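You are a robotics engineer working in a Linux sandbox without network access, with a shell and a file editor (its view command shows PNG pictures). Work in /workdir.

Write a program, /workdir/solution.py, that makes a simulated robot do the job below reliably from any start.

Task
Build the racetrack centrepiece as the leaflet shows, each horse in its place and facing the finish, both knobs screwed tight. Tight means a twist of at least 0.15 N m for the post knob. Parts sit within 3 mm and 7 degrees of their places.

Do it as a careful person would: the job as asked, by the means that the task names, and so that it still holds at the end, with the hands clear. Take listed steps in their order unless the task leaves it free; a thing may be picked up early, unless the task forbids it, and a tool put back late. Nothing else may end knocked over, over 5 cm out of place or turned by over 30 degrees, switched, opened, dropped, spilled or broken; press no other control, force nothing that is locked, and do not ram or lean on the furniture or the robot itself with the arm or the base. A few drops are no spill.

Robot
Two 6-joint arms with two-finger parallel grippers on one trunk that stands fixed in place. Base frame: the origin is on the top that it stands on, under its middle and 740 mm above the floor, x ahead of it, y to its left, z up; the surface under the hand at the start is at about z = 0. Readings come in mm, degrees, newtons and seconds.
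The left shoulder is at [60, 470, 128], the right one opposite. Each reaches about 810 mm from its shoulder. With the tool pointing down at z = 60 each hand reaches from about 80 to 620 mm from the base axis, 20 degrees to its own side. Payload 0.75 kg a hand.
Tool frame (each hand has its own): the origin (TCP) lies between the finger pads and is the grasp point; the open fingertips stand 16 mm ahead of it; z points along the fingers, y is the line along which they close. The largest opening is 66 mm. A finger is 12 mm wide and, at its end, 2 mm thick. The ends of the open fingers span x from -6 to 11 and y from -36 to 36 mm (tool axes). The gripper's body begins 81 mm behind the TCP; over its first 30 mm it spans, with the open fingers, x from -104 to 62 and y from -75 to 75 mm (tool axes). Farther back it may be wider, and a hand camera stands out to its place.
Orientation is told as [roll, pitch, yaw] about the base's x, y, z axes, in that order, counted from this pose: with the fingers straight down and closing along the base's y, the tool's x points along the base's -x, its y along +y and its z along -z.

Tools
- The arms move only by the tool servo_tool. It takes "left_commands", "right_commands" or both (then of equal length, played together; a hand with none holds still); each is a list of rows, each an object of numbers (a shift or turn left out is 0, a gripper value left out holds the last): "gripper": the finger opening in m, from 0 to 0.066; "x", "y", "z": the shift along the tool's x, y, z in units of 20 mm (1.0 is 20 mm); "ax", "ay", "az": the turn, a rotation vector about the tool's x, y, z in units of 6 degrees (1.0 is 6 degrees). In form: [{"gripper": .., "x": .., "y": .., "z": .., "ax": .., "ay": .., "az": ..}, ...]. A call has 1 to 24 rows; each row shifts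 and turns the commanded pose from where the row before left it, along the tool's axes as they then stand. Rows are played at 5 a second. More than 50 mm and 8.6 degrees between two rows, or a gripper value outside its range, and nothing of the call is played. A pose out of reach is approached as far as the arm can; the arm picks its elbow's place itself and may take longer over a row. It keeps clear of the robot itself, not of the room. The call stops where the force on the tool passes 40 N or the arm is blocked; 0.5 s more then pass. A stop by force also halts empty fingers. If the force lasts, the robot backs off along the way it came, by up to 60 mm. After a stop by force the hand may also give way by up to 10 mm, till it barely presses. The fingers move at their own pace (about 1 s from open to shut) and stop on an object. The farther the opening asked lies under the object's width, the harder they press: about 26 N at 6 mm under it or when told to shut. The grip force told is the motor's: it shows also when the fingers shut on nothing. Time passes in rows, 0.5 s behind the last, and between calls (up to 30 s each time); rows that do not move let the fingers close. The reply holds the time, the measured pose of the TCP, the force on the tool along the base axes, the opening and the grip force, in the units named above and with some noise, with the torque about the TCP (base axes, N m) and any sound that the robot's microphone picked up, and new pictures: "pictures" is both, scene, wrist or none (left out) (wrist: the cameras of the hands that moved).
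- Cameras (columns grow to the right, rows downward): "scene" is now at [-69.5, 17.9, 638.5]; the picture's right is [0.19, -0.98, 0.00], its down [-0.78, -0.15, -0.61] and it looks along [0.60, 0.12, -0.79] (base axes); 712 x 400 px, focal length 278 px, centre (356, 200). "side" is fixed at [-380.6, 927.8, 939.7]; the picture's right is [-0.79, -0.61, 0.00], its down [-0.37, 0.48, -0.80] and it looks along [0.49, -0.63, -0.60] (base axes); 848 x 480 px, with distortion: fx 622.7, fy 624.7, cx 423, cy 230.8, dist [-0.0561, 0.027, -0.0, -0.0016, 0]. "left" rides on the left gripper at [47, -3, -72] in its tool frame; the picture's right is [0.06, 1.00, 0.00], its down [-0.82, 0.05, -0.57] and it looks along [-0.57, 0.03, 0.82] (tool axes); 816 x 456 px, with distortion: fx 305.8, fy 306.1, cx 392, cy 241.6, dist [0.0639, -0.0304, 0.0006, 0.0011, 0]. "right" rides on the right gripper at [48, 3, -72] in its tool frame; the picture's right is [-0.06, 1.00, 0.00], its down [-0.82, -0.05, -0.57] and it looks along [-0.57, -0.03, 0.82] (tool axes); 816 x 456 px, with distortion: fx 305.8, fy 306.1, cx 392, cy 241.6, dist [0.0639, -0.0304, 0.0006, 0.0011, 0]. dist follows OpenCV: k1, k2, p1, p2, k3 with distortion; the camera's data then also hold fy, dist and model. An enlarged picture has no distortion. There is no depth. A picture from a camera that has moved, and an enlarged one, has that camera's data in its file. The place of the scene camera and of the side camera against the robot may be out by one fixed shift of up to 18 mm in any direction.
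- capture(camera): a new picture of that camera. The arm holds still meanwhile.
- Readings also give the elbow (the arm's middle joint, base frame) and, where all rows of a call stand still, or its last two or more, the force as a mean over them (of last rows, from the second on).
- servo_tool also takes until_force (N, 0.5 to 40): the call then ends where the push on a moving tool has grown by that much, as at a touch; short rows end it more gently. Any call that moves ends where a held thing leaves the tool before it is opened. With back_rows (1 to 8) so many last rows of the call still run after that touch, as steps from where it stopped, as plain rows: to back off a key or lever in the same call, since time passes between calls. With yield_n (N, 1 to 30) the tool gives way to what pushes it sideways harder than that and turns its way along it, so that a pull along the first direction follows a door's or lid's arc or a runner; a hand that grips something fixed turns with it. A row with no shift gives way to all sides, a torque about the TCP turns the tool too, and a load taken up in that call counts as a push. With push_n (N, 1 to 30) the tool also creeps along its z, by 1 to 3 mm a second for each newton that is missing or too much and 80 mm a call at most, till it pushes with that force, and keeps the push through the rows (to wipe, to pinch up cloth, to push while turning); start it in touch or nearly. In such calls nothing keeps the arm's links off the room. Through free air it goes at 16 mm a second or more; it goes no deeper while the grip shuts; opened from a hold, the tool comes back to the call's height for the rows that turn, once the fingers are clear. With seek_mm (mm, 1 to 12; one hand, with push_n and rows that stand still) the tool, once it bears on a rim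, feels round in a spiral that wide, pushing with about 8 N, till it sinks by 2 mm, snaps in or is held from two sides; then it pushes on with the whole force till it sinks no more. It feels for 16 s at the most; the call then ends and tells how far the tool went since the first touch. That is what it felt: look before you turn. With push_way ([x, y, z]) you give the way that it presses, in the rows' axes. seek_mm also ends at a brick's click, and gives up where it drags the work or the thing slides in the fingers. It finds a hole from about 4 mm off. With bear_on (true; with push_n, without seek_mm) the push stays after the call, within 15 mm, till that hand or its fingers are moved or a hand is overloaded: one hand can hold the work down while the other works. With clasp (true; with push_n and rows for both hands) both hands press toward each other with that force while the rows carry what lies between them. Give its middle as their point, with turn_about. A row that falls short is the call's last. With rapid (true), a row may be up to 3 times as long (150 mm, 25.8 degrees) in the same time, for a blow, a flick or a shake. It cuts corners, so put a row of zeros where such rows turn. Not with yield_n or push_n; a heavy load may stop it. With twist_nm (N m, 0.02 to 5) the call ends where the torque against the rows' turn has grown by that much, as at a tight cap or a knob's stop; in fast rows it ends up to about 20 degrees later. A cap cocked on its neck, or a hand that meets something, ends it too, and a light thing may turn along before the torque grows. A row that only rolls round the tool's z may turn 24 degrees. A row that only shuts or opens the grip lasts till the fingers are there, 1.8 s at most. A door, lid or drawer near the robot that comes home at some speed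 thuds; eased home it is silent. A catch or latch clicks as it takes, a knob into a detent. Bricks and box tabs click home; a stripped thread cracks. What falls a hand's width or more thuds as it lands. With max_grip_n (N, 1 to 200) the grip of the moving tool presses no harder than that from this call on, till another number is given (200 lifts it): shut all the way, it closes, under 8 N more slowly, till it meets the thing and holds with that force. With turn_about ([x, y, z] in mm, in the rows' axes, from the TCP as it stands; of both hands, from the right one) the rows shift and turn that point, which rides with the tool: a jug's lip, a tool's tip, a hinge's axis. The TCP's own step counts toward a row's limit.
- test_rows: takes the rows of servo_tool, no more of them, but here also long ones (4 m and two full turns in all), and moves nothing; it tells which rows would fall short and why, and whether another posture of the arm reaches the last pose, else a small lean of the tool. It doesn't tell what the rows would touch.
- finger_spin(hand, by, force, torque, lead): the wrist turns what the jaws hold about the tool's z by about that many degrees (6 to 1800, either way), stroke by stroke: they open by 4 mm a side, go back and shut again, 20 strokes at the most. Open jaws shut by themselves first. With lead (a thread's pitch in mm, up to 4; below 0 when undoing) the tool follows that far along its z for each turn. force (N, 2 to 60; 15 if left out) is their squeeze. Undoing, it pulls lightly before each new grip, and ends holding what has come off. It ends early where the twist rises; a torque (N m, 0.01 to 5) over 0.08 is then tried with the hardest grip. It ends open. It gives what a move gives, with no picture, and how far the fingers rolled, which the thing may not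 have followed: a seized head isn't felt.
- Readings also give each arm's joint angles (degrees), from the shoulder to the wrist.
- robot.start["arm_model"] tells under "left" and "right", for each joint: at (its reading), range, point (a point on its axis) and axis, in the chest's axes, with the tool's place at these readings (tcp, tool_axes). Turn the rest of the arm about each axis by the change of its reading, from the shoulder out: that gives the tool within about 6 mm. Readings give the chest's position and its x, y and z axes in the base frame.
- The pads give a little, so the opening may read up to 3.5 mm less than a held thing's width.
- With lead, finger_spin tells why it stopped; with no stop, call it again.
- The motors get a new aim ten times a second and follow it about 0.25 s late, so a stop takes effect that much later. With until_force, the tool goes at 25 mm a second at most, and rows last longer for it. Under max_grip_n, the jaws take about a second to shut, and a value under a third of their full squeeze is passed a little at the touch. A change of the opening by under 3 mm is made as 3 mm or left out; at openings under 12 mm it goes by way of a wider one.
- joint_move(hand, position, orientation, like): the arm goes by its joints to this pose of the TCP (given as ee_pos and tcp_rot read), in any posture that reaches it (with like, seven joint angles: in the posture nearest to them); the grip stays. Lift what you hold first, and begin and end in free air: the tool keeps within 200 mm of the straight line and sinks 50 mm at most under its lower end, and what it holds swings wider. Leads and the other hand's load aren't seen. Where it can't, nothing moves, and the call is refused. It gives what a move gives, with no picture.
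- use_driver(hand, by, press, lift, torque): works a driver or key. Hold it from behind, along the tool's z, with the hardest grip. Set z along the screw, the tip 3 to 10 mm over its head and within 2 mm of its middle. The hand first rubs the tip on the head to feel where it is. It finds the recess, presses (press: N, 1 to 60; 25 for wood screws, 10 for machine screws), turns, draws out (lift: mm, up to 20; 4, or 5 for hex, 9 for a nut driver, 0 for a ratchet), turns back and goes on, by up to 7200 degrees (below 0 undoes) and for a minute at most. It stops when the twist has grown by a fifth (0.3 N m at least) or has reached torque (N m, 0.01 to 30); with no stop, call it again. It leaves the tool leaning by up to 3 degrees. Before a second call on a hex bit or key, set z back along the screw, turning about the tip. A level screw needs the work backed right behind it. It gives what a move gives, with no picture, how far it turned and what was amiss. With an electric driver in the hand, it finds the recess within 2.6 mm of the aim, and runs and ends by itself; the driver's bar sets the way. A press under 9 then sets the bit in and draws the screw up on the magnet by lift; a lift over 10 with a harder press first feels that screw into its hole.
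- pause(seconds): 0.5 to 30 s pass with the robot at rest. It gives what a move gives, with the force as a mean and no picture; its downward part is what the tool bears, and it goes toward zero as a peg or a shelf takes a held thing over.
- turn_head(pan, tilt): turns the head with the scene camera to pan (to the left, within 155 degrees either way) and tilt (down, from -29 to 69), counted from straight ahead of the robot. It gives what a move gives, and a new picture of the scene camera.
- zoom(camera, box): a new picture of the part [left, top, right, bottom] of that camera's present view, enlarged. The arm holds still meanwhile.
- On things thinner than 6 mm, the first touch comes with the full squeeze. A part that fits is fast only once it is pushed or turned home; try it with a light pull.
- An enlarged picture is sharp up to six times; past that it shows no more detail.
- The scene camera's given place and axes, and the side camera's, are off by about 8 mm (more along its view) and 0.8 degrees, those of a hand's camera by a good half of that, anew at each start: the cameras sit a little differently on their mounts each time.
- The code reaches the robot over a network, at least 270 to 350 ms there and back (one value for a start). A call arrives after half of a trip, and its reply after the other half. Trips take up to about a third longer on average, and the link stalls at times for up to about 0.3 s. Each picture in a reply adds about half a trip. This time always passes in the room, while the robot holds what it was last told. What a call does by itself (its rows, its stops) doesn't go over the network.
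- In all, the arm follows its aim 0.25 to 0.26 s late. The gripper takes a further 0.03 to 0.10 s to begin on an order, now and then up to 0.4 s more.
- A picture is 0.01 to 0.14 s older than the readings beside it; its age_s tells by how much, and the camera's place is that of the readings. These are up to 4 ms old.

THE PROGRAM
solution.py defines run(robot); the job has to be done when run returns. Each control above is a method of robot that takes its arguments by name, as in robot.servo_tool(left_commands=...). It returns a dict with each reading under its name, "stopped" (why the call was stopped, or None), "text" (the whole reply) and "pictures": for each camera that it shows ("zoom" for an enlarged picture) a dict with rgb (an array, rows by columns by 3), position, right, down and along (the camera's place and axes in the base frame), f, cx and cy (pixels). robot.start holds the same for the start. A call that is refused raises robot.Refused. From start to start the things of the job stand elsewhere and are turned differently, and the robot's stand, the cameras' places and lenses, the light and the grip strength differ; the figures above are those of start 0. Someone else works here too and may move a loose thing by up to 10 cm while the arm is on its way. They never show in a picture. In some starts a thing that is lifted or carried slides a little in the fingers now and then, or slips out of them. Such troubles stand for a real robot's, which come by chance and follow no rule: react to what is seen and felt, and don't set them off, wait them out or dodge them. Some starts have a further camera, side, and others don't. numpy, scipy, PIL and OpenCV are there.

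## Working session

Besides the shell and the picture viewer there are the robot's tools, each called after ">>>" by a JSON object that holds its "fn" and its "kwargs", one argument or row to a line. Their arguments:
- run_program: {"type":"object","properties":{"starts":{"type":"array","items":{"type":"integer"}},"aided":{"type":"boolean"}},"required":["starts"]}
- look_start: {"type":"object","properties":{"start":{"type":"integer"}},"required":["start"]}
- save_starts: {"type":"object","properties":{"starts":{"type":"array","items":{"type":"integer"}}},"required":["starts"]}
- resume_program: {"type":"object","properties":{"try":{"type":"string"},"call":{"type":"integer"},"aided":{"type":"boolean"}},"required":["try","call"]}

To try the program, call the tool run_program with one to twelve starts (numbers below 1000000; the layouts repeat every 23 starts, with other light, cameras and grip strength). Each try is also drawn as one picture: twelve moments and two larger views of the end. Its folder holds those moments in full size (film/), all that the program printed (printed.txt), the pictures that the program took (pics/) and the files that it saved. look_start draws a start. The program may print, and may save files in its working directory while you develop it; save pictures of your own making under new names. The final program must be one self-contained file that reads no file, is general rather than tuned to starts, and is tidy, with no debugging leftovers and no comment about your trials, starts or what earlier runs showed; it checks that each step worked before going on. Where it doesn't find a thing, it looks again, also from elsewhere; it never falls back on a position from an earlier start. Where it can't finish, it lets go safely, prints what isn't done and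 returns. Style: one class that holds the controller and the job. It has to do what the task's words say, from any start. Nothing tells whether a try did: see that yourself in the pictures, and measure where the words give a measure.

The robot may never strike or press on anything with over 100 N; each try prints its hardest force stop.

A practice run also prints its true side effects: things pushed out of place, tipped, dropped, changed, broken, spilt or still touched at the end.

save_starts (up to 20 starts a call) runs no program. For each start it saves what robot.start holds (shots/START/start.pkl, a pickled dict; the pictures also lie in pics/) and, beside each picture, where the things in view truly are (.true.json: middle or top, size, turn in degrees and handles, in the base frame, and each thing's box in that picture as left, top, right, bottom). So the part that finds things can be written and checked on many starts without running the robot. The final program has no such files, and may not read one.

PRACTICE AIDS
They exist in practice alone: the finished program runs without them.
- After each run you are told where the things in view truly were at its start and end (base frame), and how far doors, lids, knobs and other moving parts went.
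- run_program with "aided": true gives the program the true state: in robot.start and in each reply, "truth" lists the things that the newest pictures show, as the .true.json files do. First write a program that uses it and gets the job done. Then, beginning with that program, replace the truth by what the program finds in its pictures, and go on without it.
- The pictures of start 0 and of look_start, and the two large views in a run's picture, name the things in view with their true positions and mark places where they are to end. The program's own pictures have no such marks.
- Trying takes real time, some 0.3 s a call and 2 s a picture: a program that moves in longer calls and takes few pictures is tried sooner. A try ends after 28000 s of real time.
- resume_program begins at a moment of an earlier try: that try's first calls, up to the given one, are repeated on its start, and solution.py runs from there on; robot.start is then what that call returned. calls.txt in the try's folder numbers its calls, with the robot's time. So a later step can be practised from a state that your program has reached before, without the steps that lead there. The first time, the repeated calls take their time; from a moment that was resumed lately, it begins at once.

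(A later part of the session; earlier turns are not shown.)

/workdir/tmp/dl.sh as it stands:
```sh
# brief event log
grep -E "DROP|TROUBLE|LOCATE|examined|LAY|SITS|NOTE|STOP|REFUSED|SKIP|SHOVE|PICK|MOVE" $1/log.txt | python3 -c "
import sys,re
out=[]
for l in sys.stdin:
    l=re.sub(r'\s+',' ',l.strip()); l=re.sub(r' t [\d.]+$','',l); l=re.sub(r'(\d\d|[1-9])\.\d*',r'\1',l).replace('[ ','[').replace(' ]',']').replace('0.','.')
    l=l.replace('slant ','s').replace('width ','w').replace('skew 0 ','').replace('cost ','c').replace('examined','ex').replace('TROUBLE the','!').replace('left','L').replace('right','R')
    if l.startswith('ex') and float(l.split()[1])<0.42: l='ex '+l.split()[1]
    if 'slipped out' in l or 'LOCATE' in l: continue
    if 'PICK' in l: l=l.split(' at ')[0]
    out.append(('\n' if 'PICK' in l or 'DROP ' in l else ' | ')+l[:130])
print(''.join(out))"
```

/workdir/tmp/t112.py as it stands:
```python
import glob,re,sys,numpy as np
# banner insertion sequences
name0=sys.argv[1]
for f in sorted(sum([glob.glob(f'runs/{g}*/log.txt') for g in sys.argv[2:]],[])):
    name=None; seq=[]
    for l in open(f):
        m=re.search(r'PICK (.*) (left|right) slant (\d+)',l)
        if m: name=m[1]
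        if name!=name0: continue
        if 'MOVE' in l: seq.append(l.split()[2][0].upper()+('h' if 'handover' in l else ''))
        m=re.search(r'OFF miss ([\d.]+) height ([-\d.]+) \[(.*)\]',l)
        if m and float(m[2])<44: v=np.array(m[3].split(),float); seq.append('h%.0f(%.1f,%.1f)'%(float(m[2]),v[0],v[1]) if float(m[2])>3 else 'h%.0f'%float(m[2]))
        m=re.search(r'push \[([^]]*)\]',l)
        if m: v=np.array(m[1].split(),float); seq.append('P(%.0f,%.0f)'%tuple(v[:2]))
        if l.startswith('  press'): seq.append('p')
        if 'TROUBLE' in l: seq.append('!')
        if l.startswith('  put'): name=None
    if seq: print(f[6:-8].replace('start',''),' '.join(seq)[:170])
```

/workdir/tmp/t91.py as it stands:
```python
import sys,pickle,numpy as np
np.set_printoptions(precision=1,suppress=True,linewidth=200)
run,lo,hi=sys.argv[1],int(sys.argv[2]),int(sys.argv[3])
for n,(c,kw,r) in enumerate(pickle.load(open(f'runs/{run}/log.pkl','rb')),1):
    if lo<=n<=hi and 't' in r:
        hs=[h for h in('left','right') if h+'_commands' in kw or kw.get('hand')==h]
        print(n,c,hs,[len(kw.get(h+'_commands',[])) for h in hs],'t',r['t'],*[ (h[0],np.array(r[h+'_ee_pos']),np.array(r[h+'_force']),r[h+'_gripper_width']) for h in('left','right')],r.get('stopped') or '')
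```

>>> {"fn": "run_program", "kwargs": {
  "starts": [1012,1013,1015,1016,1018,1019,1021,1022,1023,1026,1030,1034]
}}

```text
start 1012: the program ran to its end; ended at 2457 s after 1526 calls; force stops 0; side effects: none; picture: runs/035_start1012/film.png
truly, at the start (base frame, mm): track fence middle [202.0, 368.0, 30.0], turned -93.0 degrees; track fence middle [252.0, 365.0, 30.0], turned -93.0 degrees; track fence middle [302.0, 362.0, 30.0], turned -93.0 degrees; track fence middle [352.0, 359.0, 30.0], turned -93.0 degrees; red racehorse middle [397.0, -226.0, 38.0], turned -96.0 degrees; blue racehorse middle [298.0, -215.0, 38.0], turned -96.0 degrees; yellow racehorse middle [447.0, -232.0, 38.0], turned -96.0 degrees; purple racehorse middle [348.0, -221.0, 38.0], turned -96.0 degrees; finish post middle [233.0, 467.0, 73.0], turned -93.0 degrees; finish post middle [313.0, 462.0, 73.0], turned -93.0 degrees; finish banner middle [566.0, -274.0, 13.0], turned 85.0 degrees; rose bush middle [253.0, -305.0, 26.0], turned -115.0 degrees; rose bush middle [200.0, -360.0, 26.0], turned -3.0 degrees; podium middle [151.0, -272.0, 16.0], turned -160.0 degrees; gold trophy middle [654.0, 333.0, 21.0], turned 103.0 degrees; post knob middle [506.0, 542.0, 12.0], turned 87.0 degrees
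truly, at the end (base frame, mm): track fence middle [266.0, 43.0, 32.0], turned -93.0 degrees; track fence middle [443.0, 169.0, 32.0], turned -93.0 degrees; track fence middle [273.0, 178.0, 32.0], turned 87.0 degrees; track fence middle [435.0, 34.0, 32.0], turned -93.0 degrees; red racehorse middle [332.0, 2.0, 40.0], turned -93.0 degrees; blue racehorse middle [407.0, 93.0, 40.0], turned -93.0 degrees; yellow racehorse middle [303.0, 123.0, 40.0], turned -93.0 degrees; purple racehorse middle [376.0, 189.0, 40.0], turned -93.0 degrees; finish post middle [430.0, -69.0, 75.0], turned 83.0 degrees; finish post middle [260.0, -60.0, 75.0], turned 173.0 degrees; finish banner middle [345.0, -65.0, 118.0], turned -3.0 degrees; rose bush middle [475.0, -1.0, 35.0], turned -167.0 degrees; rose bush middle [482.0, 158.0, 35.0], turned 73.0 degrees; podium middle [478.0, 79.0, 25.0], turned -105.0 degrees; gold trophy middle [478.0, 79.0, 55.0], turned 69.0 degrees; post knob middle [260.0, -60.0, 146.0], turned -76.0 degrees
left [] t 2455.2

start 1013: the program ran to its end; ended at 1905 s after 1243 calls; force stops 0; side effects: none; picture: runs/035_start1013/film.png
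truly, at the start (base frame, mm): track fence middle [234.0, 364.0, 30.0], turned -91.0 degrees; track fence middle [284.0, 362.0, 30.0], turned -91.0 degrees; track fence middle [334.0, 361.0, 30.0], turned -91.0 degrees; track fence middle [384.0, 360.0, 30.0], turned -91.0 degrees; red racehorse middle [422.0, -205.0, 38.0], turned -93.0 degrees; blue racehorse middle [322.0, -199.0, 38.0], turned -93.0 degrees; yellow racehorse middle [472.0, -207.0, 38.0], turned -93.0 degrees; purple racehorse middle [372.0, -202.0, 38.0], turned -93.0 degrees; finish post middle [262.0, 463.0, 73.0], turned -91.0 degrees; finish post middle [342.0, 461.0, 73.0], turned -91.0 degrees; finish banner middle [615.0, -303.0, 13.0], turned -80.0 degrees; rose bush middle [595.0, -368.0, 13.0], turned -128.0 degrees; rose bush middle [115.0, -306.0, 26.0], turned -4.0 degrees; podium middle [222.0, -289.0, 16.0], turned -155.0 degrees; gold trophy middle [503.0, 528.0, 21.0], turned -90.0 degrees; post knob middle [334.0, 551.0, 12.0], turned 21.0 degrees
truly, at the end (base frame, mm): track fence middle [265.0, 61.0, 32.0], turned -93.0 degrees; track fence middle [443.0, 186.0, 32.0], turned -93.0 degrees; track fence middle [273.0, 195.0, 32.0], turned 87.0 degrees; track fence middle [435.0, 51.0, 32.0], turned -93.0 degrees; red racehorse middle [331.0, 19.0, 40.0], turned -93.0 degrees; blue racehorse middle [407.0, 110.0, 40.0], turned -93.0 degrees; yellow racehorse middle [303.0, 141.0, 40.0], turned -93.0 degrees; purple racehorse middle [377.0, 207.0, 40.0], turned -93.0 degrees; finish post middle [429.0, -52.0, 75.0], turned 173.0 degrees; finish post middle [259.0, -42.0, 75.0], turned 172.0 degrees; finish banner middle [344.0, -47.0, 118.0], turned 177.0 degrees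; rose bush middle [474.0, 16.0, 35.0], turned 132.0 degrees; rose bush middle [483.0, 175.0, 35.0], turned 29.0 degrees; podium middle [478.0, 96.0, 25.0], turned -50.0 degrees; gold trophy middle [478.0, 96.0, 55.0], turned -136.0 degrees; post knob middle [259.0, -42.0, 147.0], turned 113.0 degrees
left [] t 1902.5

start 1015: the program ran to its end; ended at 1831 s after 1134 calls; force stops 0; side effects: none; picture: runs/035_start1015/film.png
truly, at the start (base frame, mm): track fence middle [259.0, 501.0, 30.0], turned -87.0 degrees; track fence middle [309.0, 504.0, 30.0], turned -87.0 degrees; track fence middle [359.0, 507.0, 30.0], turned -87.0 degrees; track fence middle [409.0, 510.0, 30.0], turned -87.0 degrees; red racehorse middle [381.0, -65.0, 38.0], turned -85.0 degrees; blue racehorse middle [281.0, -73.0, 38.0], turned -85.0 degrees; yellow racehorse middle [431.0, -61.0, 38.0], turned -85.0 degrees; purple racehorse middle [331.0, -69.0, 38.0], turned -85.0 degrees; finish post middle [278.0, 603.0, 73.0], turned -87.0 degrees; finish post middle [358.0, 607.0, 73.0], turned -87.0 degrees; finish banner middle [610.0, -229.0, 13.0], turned -95.0 degrees; rose bush middle [88.0, -26.0, 26.0], turned 114.0 degrees; rose bush middle [130.0, -190.0, 26.0], turned -144.0 degrees; podium middle [67.0, -212.0, 16.0], turned 81.0 degrees; gold trophy middle [564.0, 530.0, 21.0], turned 5.0 degrees; post knob middle [643.0, 446.0, 12.0], turned -154.0 degrees
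truly, at the end (base frame, mm): track fence middle [447.0, 166.0, 32.0], turned -93.0 degrees; track fence middle [285.0, 310.0, 32.0], turned 87.0 degrees; track fence middle [454.0, 300.0, 32.0], turned -93.0 degrees; track fence middle [277.0, 175.0, 32.0], turned -93.0 degrees; red racehorse middle [343.0, 134.0, 40.0], turned -93.0 degrees; blue racehorse middle [419.0, 224.0, 40.0], turned -93.0 degrees; yellow racehorse middle [315.0, 255.0, 40.0], turned -93.0 degrees; purple racehorse middle [389.0, 321.0, 40.0], turned -93.0 degrees; finish post middle [441.0, 63.0, 75.0], turned -97.0 degrees; finish post middle [271.0, 72.0, 75.0], turned 173.0 degrees; finish banner middle [357.0, 67.0, 118.0], turned -3.0 degrees; rose bush middle [495.0, 290.0, 35.0], turned 115.0 degrees; rose bush middle [486.0, 131.0, 35.0], turned -72.0 degrees; podium middle [490.0, 211.0, 25.0], turned -75.0 degrees; gold trophy middle [490.0, 211.0, 55.0], turned -43.0 degrees; post knob middle [271.0, 72.0, 146.0], turned 122.0 degrees
left [] t 1828.4

start 1016: the program ran to its end; ended at 1567 s after 1046 calls; force stops 0; side effects: none; picture: runs/035_start1016/film.png
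truly, at the start (base frame, mm): track fence middle [230.0, 304.0, 30.0], turned -89.0 degrees; track fence middle [280.0, 305.0, 30.0], turned -89.0 degrees; track fence middle [330.0, 306.0, 30.0], turned -89.0 degrees; track fence middle [380.0, 306.0, 30.0], turned -89.0 degrees; red racehorse middle [352.0, -278.0, 38.0], turned -89.0 degrees; blue racehorse middle [252.0, -280.0, 38.0], turned -89.0 degrees; yellow racehorse middle [402.0, -276.0, 38.0], turned -89.0 degrees; purple racehorse middle [302.0, -279.0, 38.0], turned -89.0 degrees; finish post middle [253.0, 405.0, 73.0], turned -89.0 degrees; finish post middle [333.0, 406.0, 73.0], turned -89.0 degrees; finish banner middle [536.0, -310.0, 13.0], turned 146.0 degrees; rose bush middle [180.0, -353.0, 26.0], turned 95.0 degrees; rose bush middle [542.0, -440.0, 26.0], turned 20.0 degrees; podium middle [312.0, -499.0, 16.0], turned 77.0 degrees; gold trophy middle [550.0, 304.0, 21.0], turned 4.0 degrees; post knob middle [469.0, 279.0, 12.0], turned -57.0 degrees
truly, at the end (base frame, mm): track fence middle [243.0, -22.0, 32.0], turned -89.0 degrees; track fence middle [410.0, 117.0, 32.0], turned -89.0 degrees; track fence middle [240.0, 113.0, 32.0], turned 91.0 degrees; track fence middle [413.0, -18.0, 32.0], turned -89.0 degrees; red racehorse middle [312.0, -58.0, 40.0], turned -89.0 degrees; blue racehorse middle [379.0, 38.0, 40.0], turned -89.0 degrees; yellow racehorse middle [274.0, 61.0, 40.0], turned -89.0 degrees; purple racehorse middle [342.0, 133.0, 40.0], turned -89.0 degrees; finish post middle [415.0, -121.0, 75.0], turned 88.0 degrees; finish post middle [246.0, -125.0, 75.0], turned -92.0 degrees; finish banner middle [330.0, -124.0, 118.0], turned -179.0 degrees;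 rose bush middle [450.0, 110.0, 36.0], turned 179.0 degrees; rose bush middle [454.0, -50.0, 35.0], turned 47.0 degrees; podium middle [452.0, 30.0, 25.0], turned -128.0 degrees; gold trophy middle [452.0, 30.0, 55.0], turned -25.0 degrees; post knob middle [246.0, -125.0, 146.0], turned 90.0 degrees
left [] t 1564.7

start 1018: the program ran to its end; ended at 1526 s after 1006 calls; force stops 0; side effects: none; picture: runs/035_start1018/film.png
truly, at the start (base frame, mm): track fence middle [172.0, 322.0, 30.0], turned -125.0 degrees; track fence middle [213.0, 294.0, 30.0], turned -125.0 degrees; track fence middle [254.0, 265.0, 30.0], turned -125.0 degrees; track fence middle [295.0, 236.0, 30.0], turned -125.0 degrees; red racehorse middle [315.0, -324.0, 38.0], turned -92.0 degrees; blue racehorse middle [215.0, -320.0, 38.0], turned -92.0 degrees; yellow racehorse middle [365.0, -326.0, 38.0], turned -92.0 degrees; purple racehorse middle [265.0, -322.0, 38.0], turned -92.0 degrees; finish post middle [250.0, 390.0, 73.0], turned -125.0 degrees; finish post middle [315.0, 344.0, 73.0], turned -125.0 degrees; finish banner middle [578.0, -354.0, 13.0], turned 115.0 degrees; rose bush middle [97.0, -266.0, 26.0], turned 48.0 degrees; rose bush middle [437.0, -307.0, 26.0], turned 124.0 degrees; podium middle [467.0, -391.0, 16.0], turned 17.0 degrees; gold trophy middle [451.0, 443.0, 21.0], turned 110.0 degrees; post knob middle [537.0, 362.0, 12.0], turned 128.0 degrees
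truly, at the end (base frame, mm): track fence middle [392.0, -69.0, 32.0], turned 88.0 degrees; track fence middle [397.0, 66.0, 32.0], turned -92.0 degrees; track fence middle [228.0, 73.0, 32.0], turned 88.0 degrees; track fence middle [222.0, -62.0, 32.0], turned -92.0 degrees; red racehorse middle [288.0, -103.0, 40.0], turned -93.0 degrees; blue racehorse middle [362.0, -10.0, 40.0], turned -93.0 degrees; yellow racehorse middle [258.0, 19.0, 40.0], turned -92.0 degrees; purple racehorse middle [331.0, 86.0, 40.0], turned -92.0 degrees; finish post middle [388.0, -172.0, 75.0], turned 85.0 degrees; finish post middle [218.0, -165.0, 75.0], turned -97.0 degrees; finish banner middle [303.0, -169.0, 118.0], turned 178.0 degrees; rose bush middle [431.0, -103.0, 35.0], turned 3.0 degrees; rose bush middle [438.0, 56.0, 36.0], turned -98.0 degrees; podium middle [435.0, -23.0, 25.0], turned -170.0 degrees; gold trophy middle [434.0, -23.0, 55.0], turned 78.0 degrees; post knob middle [388.0, -172.0, 146.0], turned 44.0 degrees
left [] t 1523.1

start 1019: the program ran to its end; ended at 1486 s after 1050 calls; force stops 0; side effects: none; picture: runs/035_start1019/film.png
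truly, at the start (base frame, mm): track fence middle [265.0, 292.0, 30.0], turned -93.0 degrees; track fence middle [315.0, 290.0, 30.0], turned -93.0 degrees; track fence middle [365.0, 288.0, 30.0], turned -93.0 degrees; track fence middle [415.0, 285.0, 30.0], turned -93.0 degrees; red racehorse middle [363.0, -270.0, 38.0], turned -91.0 degrees; blue racehorse middle [264.0, -268.0, 38.0], turned -91.0 degrees; yellow racehorse middle [413.0, -271.0, 38.0], turned -91.0 degrees; purple racehorse middle [313.0, -269.0, 38.0], turned -91.0 degrees; finish post middle [295.0, 391.0, 73.0], turned -93.0 degrees; finish post middle [375.0, 387.0, 73.0], turned -93.0 degrees; finish banner middle [517.0, -337.0, 13.0], turned 111.0 degrees; rose bush middle [35.0, -83.0, 26.0], turned -170.0 degrees; rose bush middle [92.0, -334.0, 26.0], turned 143.0 degrees; podium middle [363.0, -489.0, 16.0], turned 128.0 degrees; gold trophy middle [87.0, 206.0, 21.0], turned -74.0 degrees; post knob middle [548.0, 292.0, 12.0], turned 170.0 degrees
truly, at the end (base frame, mm): track fence middle [402.0, -36.0, 32.0], turned 86.0 degrees; track fence middle [232.0, -24.0, 32.0], turned -94.0 degrees; track fence middle [411.0, 99.0, 32.0], turned -94.0 degrees; track fence middle [242.0, 111.0, 32.0], turned -94.0 degrees; red racehorse middle [298.0, -67.0, 40.0], turned -94.0 degrees; blue racehorse middle [374.0, 24.0, 40.0], turned -94.0 degrees; yellow racehorse middle [271.0, 56.0, 40.0], turned -94.0 degrees; purple racehorse middle [346.0, 121.0, 40.0], turned -94.0 degrees; finish post middle [226.0, -127.0, 75.0], turned 172.0 degrees; finish post middle [395.0, -138.0, 75.0], turned 83.0 degrees; finish banner middle [310.0, -133.0, 118.0], turned 176.0 degrees;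 rose bush middle [451.0, 89.0, 35.0], turned 24.0 degrees; rose bush middle [440.0, -71.0, 35.0], turned -125.0 degrees; podium middle [446.0, 9.0, 25.0], turned -55.0 degrees; gold trophy middle [446.0, 9.0, 55.0], turned -77.0 degrees; post knob middle [395.0, -138.0, 146.0], turned 58.0 degrees
left [] t 1484.1

start 1021: the program ran to its end; ended at 1477 s after 1040 calls; force stops 0; side effects: none; picture: runs/035_start1021/film.png
truly, at the start (base frame, mm): track fence middle [208.0, 382.0, 30.0], turned -114.0 degrees; track fence middle [254.0, 361.0, 30.0], turned -114.0 degrees; track fence middle [299.0, 340.0, 30.0], turned -114.0 degrees; track fence middle [345.0, 320.0, 30.0], turned -114.0 degrees; red racehorse middle [347.0, -258.0, 38.0], turned -90.0 degrees; blue racehorse middle [247.0, -258.0, 38.0], turned -90.0 degrees; yellow racehorse middle [397.0, -257.0, 38.0], turned -90.0 degrees; purple racehorse middle [297.0, -258.0, 38.0], turned -90.0 degrees; finish post middle [272.0, 462.0, 73.0], turned -114.0 degrees; finish post middle [345.0, 429.0, 73.0], turned -114.0 degrees; finish banner middle [558.0, -333.0, 13.0], turned -18.0 degrees; rose bush middle [285.0, -462.0, 26.0], turned -163.0 degrees; rose bush middle [533.0, -442.0, 26.0], turned -128.0 degrees; podium middle [132.0, -352.0, 16.0], turned -33.0 degrees; gold trophy middle [516.0, 458.0, 21.0], turned 19.0 degrees; post knob middle [454.0, 280.0, 12.0], turned 117.0 degrees
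truly, at the end (base frame, mm): track fence middle [240.0, -17.0, 32.0], turned -92.0 degrees; track fence middle [415.0, 111.0, 32.0], turned -92.0 degrees; track fence middle [245.0, 117.0, 32.0], turned 88.0 degrees; track fence middle [410.0, -24.0, 32.0], turned -92.0 degrees; red racehorse middle [307.0, -58.0, 40.0], turned -92.0 degrees; blue racehorse middle [380.0, 35.0, 40.0], turned -92.0 degrees; yellow racehorse middle [276.0, 63.0, 40.0], turned -92.0 degrees; purple racehorse middle [349.0, 131.0, 40.0], turned -92.0 degrees; finish post middle [406.0, -127.0, 75.0], turned -96.0 degrees; finish post middle [236.0, -120.0, 75.0], turned 173.0 degrees; finish banner middle [322.0, -124.0, 118.0], turned -2.0 degrees; rose bush middle [456.0, 101.0, 35.0], turned -45.0 degrees; rose bush middle [450.0, -59.0, 35.0], turned -107.0 degrees; podium middle [452.0, 22.0, 25.0], turned 114.0 degrees; gold trophy middle [452.0, 22.0, 55.0], turned -12.0 degrees; post knob middle [406.0, -127.0, 146.0], turned 76.0 degrees
left [] t 1474.5

start 1022: the program ran to its end; ended at 1507 s after 1030 calls; force stops 0; side effects: none; picture: runs/035_start1022/film.png
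truly, at the start (base frame, mm): track fence middle [229.0, 319.0, 30.0], turned -87.0 degrees; track fence middle [279.0, 322.0, 30.0], turned -87.0 degrees; track fence middle [329.0, 325.0, 30.0], turned -87.0 degrees; track fence middle [378.0, 328.0, 30.0], turned -87.0 degrees; red racehorse middle [362.0, -261.0, 38.0], turned -87.0 degrees; blue racehorse middle [262.0, -267.0, 38.0], turned -87.0 degrees; yellow racehorse middle [412.0, -258.0, 38.0], turned -87.0 degrees; purple racehorse middle [312.0, -264.0, 38.0], turned -87.0 degrees; finish post middle [248.0, 420.0, 73.0], turned -87.0 degrees; finish post middle [328.0, 425.0, 73.0], turned -87.0 degrees; finish banner middle [617.0, -368.0, 13.0], turned 128.0 degrees; rose bush middle [339.0, -528.0, 13.0], turned -159.0 degrees; rose bush middle [197.0, -234.0, 26.0], turned 123.0 degrees; podium middle [506.0, -298.0, 16.0], turned -96.0 degrees; gold trophy middle [524.0, 265.0, 21.0], turned 41.0 degrees; post knob middle [108.0, 246.0, 12.0], turned 176.0 degrees
truly, at the end (base frame, mm): track fence middle [244.0, -9.0, 32.0], turned -87.0 degrees; track fence middle [406.0, 135.0, 32.0], turned -87.0 degrees; track fence middle [237.0, 125.0, 32.0], turned 93.0 degrees; track fence middle [414.0, 0.0, 32.0], turned -87.0 degrees; red racehorse middle [314.0, -44.0, 40.0], turned -87.0 degrees; blue racehorse middle [379.0, 55.0, 40.0], turned -87.0 degrees; yellow racehorse middle [273.0, 74.0, 40.0], turned -87.0 degrees; purple racehorse middle [338.0, 148.0, 40.0], turned -87.0 degrees; finish post middle [420.0, -103.0, 75.0], turned -90.0 degrees; finish post middle [250.0, -113.0, 75.0], turned 179.0 degrees; finish banner middle [335.0, -108.0, 118.0], turned -177.0 degrees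; rose bush middle [456.0, -31.0, 35.0], turned -117.0 degrees; rose bush middle [447.0, 129.0, 35.0], turned -177.0 degrees; podium middle [452.0, 49.0, 25.0], turned 132.0 degrees; gold trophy middle [453.0, 49.0, 55.0], turned 53.0 degrees; post knob middle [250.0, -113.0, 147.0], turned 92.0 degrees
left [] t 1504.4

start 1023: the program ran to its end; ended at 2023 s after 1220 calls; force stops 0; side effects: none; picture: runs/035_start1023/film.png
truly, at the start (base frame, mm): track fence middle [364.0, 471.0, 30.0], turned -99.0 degrees; track fence middle [413.0, 463.0, 30.0], turned -99.0 degrees; track fence middle [462.0, 455.0, 30.0], turned -99.0 degrees; track fence middle [512.0, 447.0, 30.0], turned -99.0 degrees; red racehorse middle [364.0, -119.0, 38.0], turned -94.0 degrees; blue racehorse middle [264.0, -112.0, 38.0], turned -94.0 degrees; yellow racehorse middle [413.0, -122.0, 38.0], turned -94.0 degrees; purple racehorse middle [314.0, -116.0, 38.0], turned -94.0 degrees; finish post middle [405.0, 566.0, 73.0], turned -99.0 degrees; finish post middle [483.0, 553.0, 73.0], turned -99.0 degrees; finish banner middle [546.0, -257.0, 13.0], turned -132.0 degrees; rose bush middle [252.0, -302.0, 26.0], turned -41.0 degrees; rose bush middle [337.0, -299.0, 13.0], turned 24.0 degrees; podium middle [568.0, -131.0, 16.0], turned -12.0 degrees; gold trophy middle [491.0, 670.0, 21.0], turned 31.0 degrees; post knob middle [258.0, 394.0, 12.0], turned 51.0 degrees
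truly, at the end (base frame, mm): track fence middle [288.0, 280.0, 32.0], turned 86.0 degrees; track fence middle [457.0, 268.0, 32.0], turned -94.0 degrees; track fence middle [447.0, 134.0, 32.0], turned -94.0 degrees; track fence middle [278.0, 146.0, 32.0], turned -94.0 degrees; red racehorse middle [343.0, 103.0, 40.0], turned -94.0 degrees; blue racehorse middle [420.0, 193.0, 40.0], turned -94.0 degrees; yellow racehorse middle [316.0, 226.0, 40.0], turned -95.0 degrees; purple racehorse middle [392.0, 290.0, 40.0], turned -94.0 degrees; finish post middle [440.0, 31.0, 75.0], turned 172.0 degrees; finish post middle [270.0, 43.0, 75.0], turned 172.0 degrees; finish banner middle [355.0, 37.0, 118.0], turned 176.0 degrees; rose bush middle [496.0, 257.0, 35.0], turned 164.0 degrees; rose bush middle [485.0, 97.0, 35.0], turned 40.0 degrees; podium middle [492.0, 178.0, 25.0], turned 99.0 degrees; gold trophy middle [492.0, 178.0, 55.0], turned -25.0 degrees; post knob middle [440.0, 31.0, 146.0], turned -113.0 degrees
left [] t 2020.3

start 1026: the program ran to its end; ended at 1595 s after 1048 calls; force stops 0; side effects: none; picture: runs/035_start1026/film.png
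truly, at the start (base frame, mm): track fence middle [362.0, 358.0, 30.0], turned -99.0 degrees; track fence middle [412.0, 350.0, 30.0], turned -99.0 degrees; track fence middle [461.0, 342.0, 30.0], turned -99.0 degrees; track fence middle [511.0, 334.0, 30.0], turned -99.0 degrees; red racehorse middle [402.0, -201.0, 38.0], turned -94.0 degrees; blue racehorse middle [303.0, -193.0, 38.0], turned -94.0 degrees; yellow racehorse middle [452.0, -204.0, 38.0], turned -94.0 degrees; purple racehorse middle [352.0, -197.0, 38.0], turned -94.0 degrees; finish post middle [403.0, 453.0, 73.0], turned -99.0 degrees; finish post middle [482.0, 440.0, 73.0], turned -99.0 degrees; finish banner middle [606.0, -352.0, 13.0], turned -67.0 degrees; rose bush middle [225.0, -381.0, 26.0], turned -1.0 degrees; rose bush middle [299.0, -455.0, 13.0], turned 154.0 degrees; podium middle [136.0, -355.0, 16.0], turned 99.0 degrees; gold trophy middle [228.0, 413.0, 21.0], turned 148.0 degrees; post knob middle [623.0, 285.0, 12.0], turned 45.0 degrees
truly, at the end (base frame, mm): track fence middle [273.0, 40.0, 32.0], turned -94.0 degrees; track fence middle [453.0, 162.0, 32.0], turned -94.0 degrees; track fence middle [283.0, 174.0, 32.0], turned 86.0 degrees; track fence middle [443.0, 27.0, 32.0], turned -94.0 degrees; red racehorse middle [339.0, -3.0, 40.0], turned -94.0 degrees; blue racehorse middle [415.0, 86.0, 40.0], turned -94.0 degrees; yellow racehorse middle [312.0, 119.0, 40.0], turned -94.0 degrees; purple racehorse middle [387.0, 183.0, 40.0], turned -94.0 degrees; finish post middle [266.0, -63.0, 75.0], turned 172.0 degrees; finish post middle [436.0, -76.0, 75.0], turned 82.0 degrees; finish banner middle [351.0, -70.0, 118.0], turned -4.0 degrees; rose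 bush middle [493.0, 150.0, 35.0], turned 55.0 degrees; rose bush middle [482.0, -9.0, 35.0], turned -123.0 degrees; podium middle [487.0, 71.0, 25.0], turned 153.0 degrees; gold trophy middle [487.0, 71.0, 55.0], turned -156.0 degrees; post knob middle [436.0, -76.0, 146.0], turned 32.0 degrees
left [] t 1593.5

start 1030: the program ran to its end; ended at 1733 s after 1112 calls; force stops 0; side effects: none; picture: runs/035_start1030/film.png
truly, at the start (base frame, mm): track fence middle [223.0, 442.0, 30.0], turned -85.0 degrees; track fence middle [273.0, 446.0, 30.0], turned -85.0 degrees; track fence middle [323.0, 450.0, 30.0], turned -85.0 degrees; track fence middle [373.0, 454.0, 30.0], turned -85.0 degrees; red racehorse middle [370.0, -161.0, 38.0], turned -90.0 degrees; blue racehorse middle [270.0, -161.0, 38.0], turned -90.0 degrees; yellow racehorse middle [420.0, -160.0, 38.0], turned -90.0 degrees; purple racehorse middle [320.0, -161.0, 38.0], turned -90.0 degrees; finish post middle [240.0, 544.0, 73.0], turned -85.0 degrees; finish post middle [320.0, 550.0, 73.0], turned -85.0 degrees; finish banner middle [571.0, -263.0, 13.0], turned -78.0 degrees; rose bush middle [138.0, -151.0, 26.0], turned 107.0 degrees; rose bush middle [97.0, -251.0, 26.0], turned 129.0 degrees; podium middle [331.0, -377.0, 16.0], turned -93.0 degrees; gold trophy middle [622.0, 396.0, 21.0], turned 62.0 degrees; post knob middle [144.0, 290.0, 12.0], turned 19.0 degrees
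truly, at the end (base frame, mm): track fence middle [255.0, 82.0, 32.0], turned -91.0 degrees; track fence middle [425.0, 78.0, 32.0], turned -91.0 degrees; track fence middle [428.0, 213.0, 32.0], turned -91.0 degrees; track fence middle [258.0, 217.0, 32.0], turned -91.0 degrees; red racehorse middle [322.0, 42.0, 40.0], turned -91.0 degrees; blue racehorse middle [394.0, 135.0, 40.0], turned -91.0 degrees; yellow racehorse middle [290.0, 163.0, 40.0], turned -91.0 degrees; purple racehorse middle [361.0, 231.0, 40.0], turned -91.0 degrees; finish post middle [253.0, -22.0, 75.0], turned 175.0 degrees; finish post middle [423.0, -25.0, 75.0], turned -5.0 degrees; finish banner middle [338.0, -24.0, 118.0], turned 179.0 degrees; rose bush middle [468.0, 204.0, 35.0], turned 179.0 degrees; rose bush middle [465.0, 43.0, 35.0], turned -124.0 degrees; podium middle [467.0, 124.0, 25.0], turned 35.0 degrees; gold trophy middle [466.0, 125.0, 55.0], turned 47.0 degrees; post knob middle [253.0, -22.0, 146.0], turned 88.0 degrees
left [] t 1730.1

start 1034: the program ran to its end; ended at 1522 s after 997 calls; force stops 0; side effects: none; picture: runs/035_start1034/film.png
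truly, at the start (base frame, mm): track fence middle [128.0, 239.0, 30.0], turned -88.0 degrees; track fence middle [178.0, 241.0, 30.0], turned -88.0 degrees; track fence middle [228.0, 242.0, 30.0], turned -88.0 degrees; track fence middle [278.0, 243.0, 30.0], turned -88.0 degrees; red racehorse middle [404.0, -303.0, 38.0], turned -85.0 degrees; blue racehorse middle [305.0, -312.0, 38.0], turned -85.0 degrees; yellow racehorse middle [454.0, -299.0, 38.0], turned -85.0 degrees; purple racehorse middle [354.0, -308.0, 38.0], turned -85.0 degrees; finish post middle [150.0, 340.0, 73.0], turned -88.0 degrees; finish post middle [230.0, 342.0, 73.0], turned -88.0 degrees; finish banner middle [613.0, -423.0, 13.0], turned 138.0 degrees; rose bush middle [116.0, -303.0, 26.0], turned -170.0 degrees; rose bush middle [282.0, -579.0, 13.0], turned -62.0 degrees; podium middle [393.0, -523.0, 16.0], turned -39.0 degrees; gold trophy middle [489.0, 320.0, 21.0], turned -103.0 degrees; post knob middle [418.0, 208.0, 12.0], turned -23.0 degrees
truly, at the end (base frame, mm): track fence middle [435.0, -55.0, 32.0], turned -84.0 degrees; track fence middle [419.0, 79.0, 32.0], turned -83.0 degrees; track fence middle [250.0, 60.0, 32.0], turned 96.0 degrees; track fence middle [266.0, -75.0, 32.0], turned -84.0 degrees; red racehorse middle [338.0, -105.0, 40.0], turned -84.0 degrees; blue racehorse middle [397.0, -2.0, 40.0], turned -84.0 degrees; yellow racehorse middle [289.0, 10.0, 40.0], turned -84.0 degrees; purple racehorse middle [351.0, 88.0, 40.0], turned -84.0 degrees; finish post middle [446.0, -158.0, 75.0], turned 4.0 degrees; finish post middle [278.0, -177.0, 75.0], turned 93.0 degrees; finish banner middle [362.0, -168.0, 118.0], turned -174.0 degrees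; rose bush middle [479.0, -84.0, 35.0], turned 152.0 degrees; rose bush middle [460.0, 75.0, 35.0], turned 157.0 degrees; podium middle [470.0, -5.0, 25.0], turned 166.0 degrees; gold trophy middle [470.0, -5.0, 55.0], turned -81.0 degrees; post knob middle [446.0, -158.0, 146.0], turned 56.0 degrees
left [] t 1518.8
```

```bash
cd /workdir; for r in runs/035*; do echo == ${r##*start} $(grep -E "TROUBLE" $r/log.txt | sed 's/TROUBLE the//' | cut -c1-60 | tr '\n' ';'); done; grep -h "  draw " runs/035*/log.txt | awk '{printf "%s/%s ", $2,$3}'; echo; bash tmp/dl.sh runs/035_start1012 | cut -c1-300 | tail -n +9
```

```text
== 1012 [486] trophy is not where it was;[680] TROUBLE a trophy was not found;[733] left arm was stopped on its way;[735] left arm was stopped on its way;[737] left arm was stopped on its way;[739] left arm was stopped on its way;[741] left arm was stopped on its way;[972] banner does not go in;[1018] banner does not go in;
== 1013 [619] banner does not go in;
== 1015 [162] fence was missed;[897] knob is not where it was;
== 1016 [315] bush is not where it was;
== 1018
== 1019
== 1021 [565] banner does not go in;
== 1022 [461] trophy is not where it was;
== 1023 [327] bush slipped out;[657] knob slipped out;
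== 1026
== 1030 [457] trophy is not where it was;
== 1034
3.7/2.8 5.3/3.4 5.0/2.1 5.1/3.3 5.0/5.1 31.2/29.2 2.7/7.3 5.8/4.5 6.5/4.6 13.6/11.6 24.8/25.4 4.9/5.7 5.2/3.5 4.8/0.0 3.7/1.4 23.8/21.9 4.2/4.0 4.8/5.4 4.4/4.0 4.3/4.4 4.6/8.3 3.0/3.8 4.2/6.9 5.7/5.8 4.5/6.0 5.6/4.1 4.7/3.3 4.1/2.6 4.4/3.3 5.1/4.4 5.4/4.8 3.2/1.9 2.8/2.5 3.0/2.0 3.2/1.5 3.4/1.5 5.4/2.9 3.2/4.6 4.0/4.2 5.5/5.4 4.8/5.8 4.1/5.9 4.0/5.0 4.3/3.8 4.8/4.1 6.0/11.3 5.0/10.5 3.7/3.0 12.3/10.6 5.3/5.3 29.9/28.4 3.8/2.9 5.1/6.3 5.3/4.9 5.0/2.4 5.0/3.6 5.4/7.6 6.4/5.4 4.6/6.4 4.9/3.0 4.4/3.1 3.5/2.7 5.2/6.5 4.3/2.4 
[291] PICK fence L s15 w10 c.9 | [299] MOVE L c.5 goal
[324] PICK bush R s0 w29 c4 | [333] MOVE R c4 [. -85 .]
[356] PICK bush L s8 w29 c.1 | [365] MOVE L c.1 goal
[388] PICK bush R s15 w29 c1 | [397] MOVE R c2 goal
[424] PICK podium R s0 w38 c4 | [431] MOVE R c4 [. -85 .]
[452] PICK podium L s8 w38 c.3 | [462] MOVE L c.3 goal
[483] PICK trophy L s30 w26 c1 | [486] ! trophy is not where it was | ex .76 [.54 .91 .89 .9 .] [660 390 -3 . . .] | ex .77 [.57 .9 .89 .88 .] [659 390 -3 . . .] | ex .45 [.49 .39 .59 .88 .06] [685 365 17 26 -77 -104] | ex .28 | ex .26 | [680] TROUBLE a trophy was not found | ex .71 [.36 .91 .87 .91
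[844] PICK trophy L s15 w26 c.3 | [852] MOVE L c.3 goal
[870] PICK post L s45 w16 c3 | [877] MOVE L c1 goal
[900] PICK post L s8 w16 c.4 | [907] MOVE L c.3 goal
[930] PICK banner R s4 w18 c.2 | [939] MOVE R c.1 goal | [972] ! banner does not go in | [978] MOVE R c.5 goal | [1018] ! banner does not go in | [1024] MOVE R c.4 goal
[1055] PICK knob L s12 w16 c14 | [1064] MOVE L c15 handover | [1078] MOVE R c9 [150 . .]
[1087] PICK knob R s4 w25 c5 | [1094] MOVE R c3 goal
[1312] PICK knob L s12 w16 c9 | [1321] MOVE L c9 handover | [1335] MOVE R c4 [150 . .]
[1344] PICK knob R s0 w25 c.2 | [1351] MOVE R c.5 goal
```

```bash
cd /workdir && awk '/\[483\] PICK/,/\[852\] MOVE/' runs/035_start1012/log.txt | grep -vE "stands|  tray|  board|leads *$" | cut -c1-190; python3 tmp/t112.py banner 035 | cut -c1-330
```

```text
[483] PICK trophy left slant 30 width 26 skew 0 cost 1.7 at [663.22 323.7   -0.97] t 700.3
  look trophy 0.03 1.00 [ 0.73 -0.88  0.17  0.    0.    0.  ]
  search 0.03 [ 2. -5.  0.  0.  0.  0.] []
[486] TROUBLE the trophy is not where it was
[503] LOCATE trophy t 713.2
  leads 0.86/0.95 [659. 394.  24.] 0.33/0.66 [603. 423.  24.] 0.32/0.60 [494. 512.  24.]
  leads 0.86/0.95 [659. 394.  24.]
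  [506] lead [658.66 389.84  23.76] 0.45 0.93
  examined 0.76 [0.54 0.91 0.89 0.9  0.  ] [660.82 390.69  -3.26   0.     0.     0.  ]
  [515] lead [663.61 324.33  24.28]
  [518] lead [663.61 324.33  24.28]
  [521] lead [661.88 389.5   23.72] 0.45 0.87
  examined 0.77 [0.57 0.9  0.89 0.88 0.  ] [659.99 390.98  -3.26   0.     0.     0.  ]
  [530] lead [620.22 429.16  24.89] 0.30 0.71
  examined 0.45 [0.49 0.39 0.59 0.88 0.06] [ 685.86  365.64   17.55   26.57  -77.6  -104.34]
  [539] lead [520.69 528.01  25.34] 0.33 0.60
  examined 0.28 [0.34 0.24 0.26 0.59 0.  ] [520.82 527.27  -0.27   0.     0.    14.29]
  leads -0.53/0.47 [387.  31.  32.] -0.59/0.41 [394.  13.  32.]
  leads -0.40/0.91 [315.  35.  45.] -0.50/0.55 [299.   1.  32.]
  leads -0.40/0.86 [330. -56.  45.] -0.40/0.72 [305. -64.  45.] -0.50/0.51 [354. -91.  32.]
  leads -0.40/0.76 [ 253. -301.   25.] -0.50/0.55 [ 277. -179.   12.]
  leads 0.01/0.36 [262. 484.  43.] -0.52/0.38 [290. 255.  45.]
  leads 0.20/0.76 [ 566. -101.   25.] -0.40/0.77 [ 579. -133.   25.]
  leads 0.19/0.84 [413. 171.  46.] -0.50/0.88 [ 589. -145.   12.]
  leads 0.11/0.75 [205. 299.  12.]
  leads 0.82/0.98 [659. 392.  24.] 0.27/0.92 [420. 220.  32.] 0.26/0.54 [602. 437.  25.]
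  leads 0.27/0.52 [ 295. -172.   12.] 0.26/0.84 [ 289. -109.   11.] 0.21/0.56 [294. -22.  32.]
  leads 0.72/0.89 [653. 390.  25.] 0.19/0.54 [406. 145.  45.] -0.58/0.42 [523. 533.  12.]
  leads 0.00/0.68 [645. 381.  13.] -0.48/0.42 [286. 407.  43.] -0.63/0.37 [226. 293.  12.]
  leads 0.52/0.52 [658. 389.  25.] 0.20/0.74 [625. 437.  12.]
  leads -0.42/0.48 [ 418. -269.   43.]
  leads 0.13/0.68 [414. -36.  32.]
  leads -0.30/0.43 [482.  71.  59.] -0.50/0.55 [328. 179.  32.]
  leads 0.17/0.67 [656. 404.  12.]
  leads 0.26/0.48 [488. 524.  25.]
  leads 0.40/0.99 [420. 217.  32.] 0.36/0.63 [627. 428.  12.] 0.26/0.65 [518. 540.  11.]
  [639] lead [420.11 217.32  32.43]
  leads 0.13/0.51 [ 386. -259.   43.]
  leads 0.21/0.75 [ 441. -368.   30.]
  leads 0.24/0.40 [417.  65.  32.]
  leads 0.73/0.85 [660. 391.  23.] 0.31/0.46 [519. 538.  12.] 0.24/0.68 [627. 449.  25.]
  [664] lead [521.4 538.1  12.5] 0.34 0.66
  examined 0.26 [0.24 0.23 0.29 0.71 0.  ] [517.8  561.27   8.83  65.02  68.35 -68.51]
  leads 0.61/0.87 [660. 390.  23.]
[680] TROUBLE a trophy was not found
[697] LOCATE trophy t 1093.4
  leads 0.86/0.95 [659. 394.  24.] 0.33/0.68 [603. 423.  24.] 0.32/0.59 [494. 512.  24.]
  [700] lead [658.31 390.16  23.39] 0.48 0.94
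  examined 0.71 [0.36 0.91 0.87 0.91 0.  ] [659.85 389.51  -1.77   0.     0.     0.  ]
  [709] lead [621.34 437.7   25.67] 0.32 0.71
  examined 0.26 [0.2  0.32 0.27 0.63 0.  ] [635.09 469.44  12.34  72.97  63.08 -76.9 ]
  [718] lead [519.1  530.41  25.11] 0.33 0.66
  examined 0.28 [0.33 0.17 0.33 0.58 0.  ] [518.88 529.71  -0.14   0.     0.    14.29]
  REFUSED joint_move it found no way there; nothing moved
  leads 0.18/0.75 [ 287. -100.   33.] 0.12/0.63 [326. -86.  45.] -0.33/0.40 [360. -61.  33.]
NOTE 732 left hand out of reach, approached as far as the arm can: row 1 (row 1: the arm would meet the robot's body; short by 11.0 mm and 1.0 degrees)
[733] TROUBLE the left arm was stopped on its way
NOTE 734 left hand out of reach, approached as far as the arm can: row 1 (row 1: the arm would meet the robot's body; short by 8.0 mm and 1.0 degrees)
[735] TROUBLE the left arm was stopped on its way
NOTE 736 left hand out of reach, approached as far as the arm can: row 1 (row 1: the arm would meet the robot's body; short by 9.0 mm and 1.0 degrees)
[737] TROUBLE the left arm was stopped on its way
NOTE 738 left hand out of reach, approached as far as the arm can: row 1 (row 1: the arm would meet the robot's body; short by 7.0 mm and 1.0 degrees)
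[739] TROUBLE the left arm was stopped on its way
NOTE 740 left hand out of reach, approached as far as the arm can: row 1 (row 1: the arm would meet the robot's body; short by 3.0 mm and 0.0 degrees)
[741] TROUBLE the left arm was stopped on its way
[759] LOCATE trophy t 1211.9
  leads 0.86/0.95 [660. 394.  24.] 0.33/0.67 [602. 423.  25.] 0.32/0.59 [494. 512.  24.]
  [762] lead [660.59 389.86  23.8 ] 0.49 0.94
  examined 0.75 [0.51 0.87 0.92 0.91 0.  ] [660.54 391.38  -2.9    0.     0.    14.29]
  [772] lead [619.85 428.6   25.26] 0.29 0.76
  examined 0.82 [0.77 0.82 0.88 0.92 0.  ] [660.27 388.27  -1.94   0.     0.     0.  ]
  [781] lead [520.77 527.61  25.34] 0.31 0.61
  examined 0.28 [0.27 0.29 0.3  0.7  0.  ] [520.02 531.87  44.1    0.   180.     0.  ]
  leads -0.61/0.39 [390.  28.  32.] -0.62/0.38 [397.  13.  32.]
  leads -0.30/1.00 [482.  71.  59.] -0.40/0.92 [315.  38.  45.] -0.50/0.55 [296.   1.  32.]
  leads -0.40/0.81 [345. -45.  45.] -0.40/0.74 [305. -64.  45.]
  leads -0.40/0.58 [ 263. -183.   25.] -0.40/0.79 [ 253. -301.   25.]
  leads 0.01/0.37 [264. 483.  43.] -0.17/0.38 [318. 424.  30.] -0.48/0.42 [293. 252.  45.]
  leads 0.12/0.76 [564. -98.  26.] -0.40/0.78 [ 576. -130.   25.]
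  leads 0.19/0.84 [412. 172.  45.] -0.50/0.87 [ 587. -145.   12.]
  leads 0.14/0.75 [212. 303.  12.]
  leads -0.03/0.45 [409.  45.  32.]
  leads 0.81/0.98 [661. 392.  24.] 0.28/0.95 [421. 219.  32.] 0.27/0.56 [604. 437.  25.]
  [837] lead [659.32 389.75  21.37] 0.80 0.94
  examined 0.83 [0.73 0.86 0.9  0.84 0.  ] [659.55 392.82  -2.41   0.     0.     0.  ]
[844] PICK trophy left slant 15 width 26 skew 0 cost 0.3 at [659.55 392.82  -2.41] t 1406.0
  look trophy 0.83 1.00 [-0.67 -3.07 -1.19  0.    0.    0.  ]
  search 0.84 [-0. -3. -2.  0.  0.  0.] []
  settle [0.24 0.51 0.71] 0.57
  grip 23.0 of 26
  held 0.86 [(111, 0.86)] [-0.54 -0.39 -2.53  1.56 -0.69 -0.12]
[852] MOVE left cost 0.3 goal t 1432.3
35_1012 R h32(-0.2,-0.4) h33(0.5,1.1) h33(0.6,0.6) h32(0.2,1.5) ! R h34(0.3,1.0) h35(-0.5,-0.2) h33(-0.2,-0.3) h28(-0.9,-0.2) ! R h32(-0.5,-0.3) h32(-0.5,0.1) h21(-0.0,0.2) P(0,-
35_1013 R h30(-1.2,-0.7) h27(-0.5,0.2) h27(1.2,1.8) h27(1.2,1.5) ! R h28(0.5,-0.4) h22(0.7,-0.6) P(1,1) h0
35_1015 R L h31(0.1,-0.2) h20(-0.5,0.9) P(1,-1) h-0
35_1016 R h31(-0.4,0.0) h21(-0.9,0.6) P(-0,0) h-0
35_1018 R h30(-0.4,0.2) h22(0.3,0.6) P(1,1) h0
35_1019 R h30(0.6,0.1) h20(0.8,0.2) P(-0,0) h0
35_1021 R h35(0.4,0.4) h35(0.6,-1.5) h26(-0.9,1.1) h32(0.6,-0.3) ! R h36(2.2,-0.7) h28(-0.0,0.5) h22(0.3,0.4) P(-1,-1) h0
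35_1022 R h31(0.1,-0.3) h21(0.4,-0.2) P(1,1) h0
35_1023 R h27(-0.7,1.1) h20(-0.5,0.3) P(-0,0) h0
35_1026 R h31(-0.2,0.5) h26(0.1,-0.5) h20(-0.1,-0.1) P(-0,0) h0
35_1030 R h28(0.4,-0.4) h21(0.9,-0.1) P(1,0) h0
35_1034 R h32(0.3,-0.7) h21(-0.3,0.8) P(1,1) h1
```

```bash
cd /workdir && cat tmp/t115.py; ls runs/035_start1012/v | awk -F_ '($1>=503 && $1<=528) || ($1>=700 && $1<=735)|| ($1>=760 && $1<=780)' | tr '\n' ' '; python3 tmp/t91.py 035_start1012 727 744 | cut -c1-130
```

```text
import sys,glob,re,os,time; sys.path.insert(0,'tmp')
from ov import *
np.set_printoptions(precision=2,suppress=True,linewidth=200)
# replay: run:N:name -> leads in a pano, or examination starting at wrist view N (optional :x,y,z lead)
for a in sys.argv[1:]:
    r,n,name,*P=a.split(':'); F=[f for f in sorted(glob.glob(f'runs/{r}/v/*.pkl')) if int(os.path.basename(f)[:4])>=int(n)][:3]
    b,v=loadv(F[0]); b.finds=[]; part=next(p for p in b.parts if p.name==name and p.pose is None); print(a)
    if 'pano' in F[0]: b.note_trays(v); b.leads(part,v,0.2); continue
    vs=[loadv(f)[1] for f in F if '_z' not in f]; b.close_view=lambda *a: vs.pop(0) if vs else None
    lead=shift(*(np.array(eval(P[0]))-part.kind.centre)) if P else part.last
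    print(b.examine(part,lead,True))
0503_pano.pkl 0506_left.pkl 0509_left.pkl 0512_left.pkl 0515_left.pkl 0518_left.pkl 0521_left.pkl 0524_left.pkl 0527_left.pkl 0700_left.pkl 0703_left.pkl 0706_left.pkl 0709_left.pkl 0712_left.pkl 0715_left.pkl 0718_left.pkl 0721_left.pkl 0724_left.pkl 0728_left.pkl 0731_left.pkl 0762_left.pkl 0765_left.pkl 0769_left.pkl 0772_left.pkl 0775_left.pkl 0778_left.pkl 727 joint_move ['left'] [0] t 1184.5 ('l', array([ -5.8, 110. , 200.7]), array([-2.2, -4.8, -0.1]), 65.9) ('r', array([ 336.1, -46
729 servo_tool ['left'] [16] t 1189.3 ('l', array([-105.4,  -13.9,  165.3]), array([-1.8, -0.8,  2.7]), 65.9) ('r', array([ 336.1,
731 servo_tool ['left'] [24] t 1192.1 ('l', array([-105.1,  -13.5,  165.2]), array([ 3. ,  4. , -0.6]), 65.9) ('r', array([ 336. ,
732 joint_move ['left'] [0] t 1193.1 ('l', array([-105.3,  -13.2,  165.1]), array([ 1.3,  0.7, -0.8]), 65.9) ('r', array([ 336. , 
733 servo_tool ['left'] [24] t 1194.5 ('l', array([-105.3,  -13.2,  165.1]), array([-0.8,  0.1, -0.2]), 65.9) ('r', array([ 336. ,
734 joint_move ['left'] [0] t 1195.5 ('l', array([-105.3,  -13.1,  165.1]), array([ 0.1,  1. , -0.5]), 65.9) ('r', array([ 336. , 
735 servo_tool ['left'] [24] t 1196.8 ('l', array([-105.8,  -12.5,  164.4]), array([ 1.5,  0.4, -0.7]), 65.9) ('r', array([ 336. ,
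736 joint_move ['left'] [0] t 1197.8 ('l', array([-105.8,  -12.6,  164.4]), array([-1. , -2. ,  0.3]), 65.9) ('r', array([ 336. , 
737 servo_tool ['left'] [24] t 1199.1 ('l', array([-106.1,  -12.3,  164.1]), array([-1.2, -2.2,  0.1]), 65.9) ('r', array([ 336. ,
738 joint_move ['left'] [0] t 1200.2 ('l', array([-106.5,  -12.2,  164. ]), array([ 0.9, -0.7, -1.4]), 65.9) ('r', array([ 336. , 
739 servo_tool ['left'] [24] t 1201.5 ('l', array([-106.7,  -11.5,  163.2]), array([ 0.5,  0.2, -1.6]), 65.9) ('r', array([ 336. ,
740 joint_move ['left'] [0] t 1202.5 ('l', array([-106.8,  -11.5,  163. ]), array([-2. , -3.4,  1.3]), 65.9) ('r', array([ 336. , 
741 servo_tool ['left'] [24] t 1208.4 ('l', array([287. , 302.4, 310.6]), array([ 5. , -2. ,  4.4]), 65.9) ('r', array([ 336. , -4
742 servo_tool ['left'] [8] t 1210.8 ('l', array([320.3, 488. , 282.7]), array([4.3, 0. , 4. ]), 65.9) ('r', array([ 336. , -467.1
743 joint_move ['left'] [0] t 1211.9 ('l', array([320.9, 488.2, 282.9]), array([0.4, 0.6, 0.1]), 65.9) ('r', array([ 336. , -467.1
```

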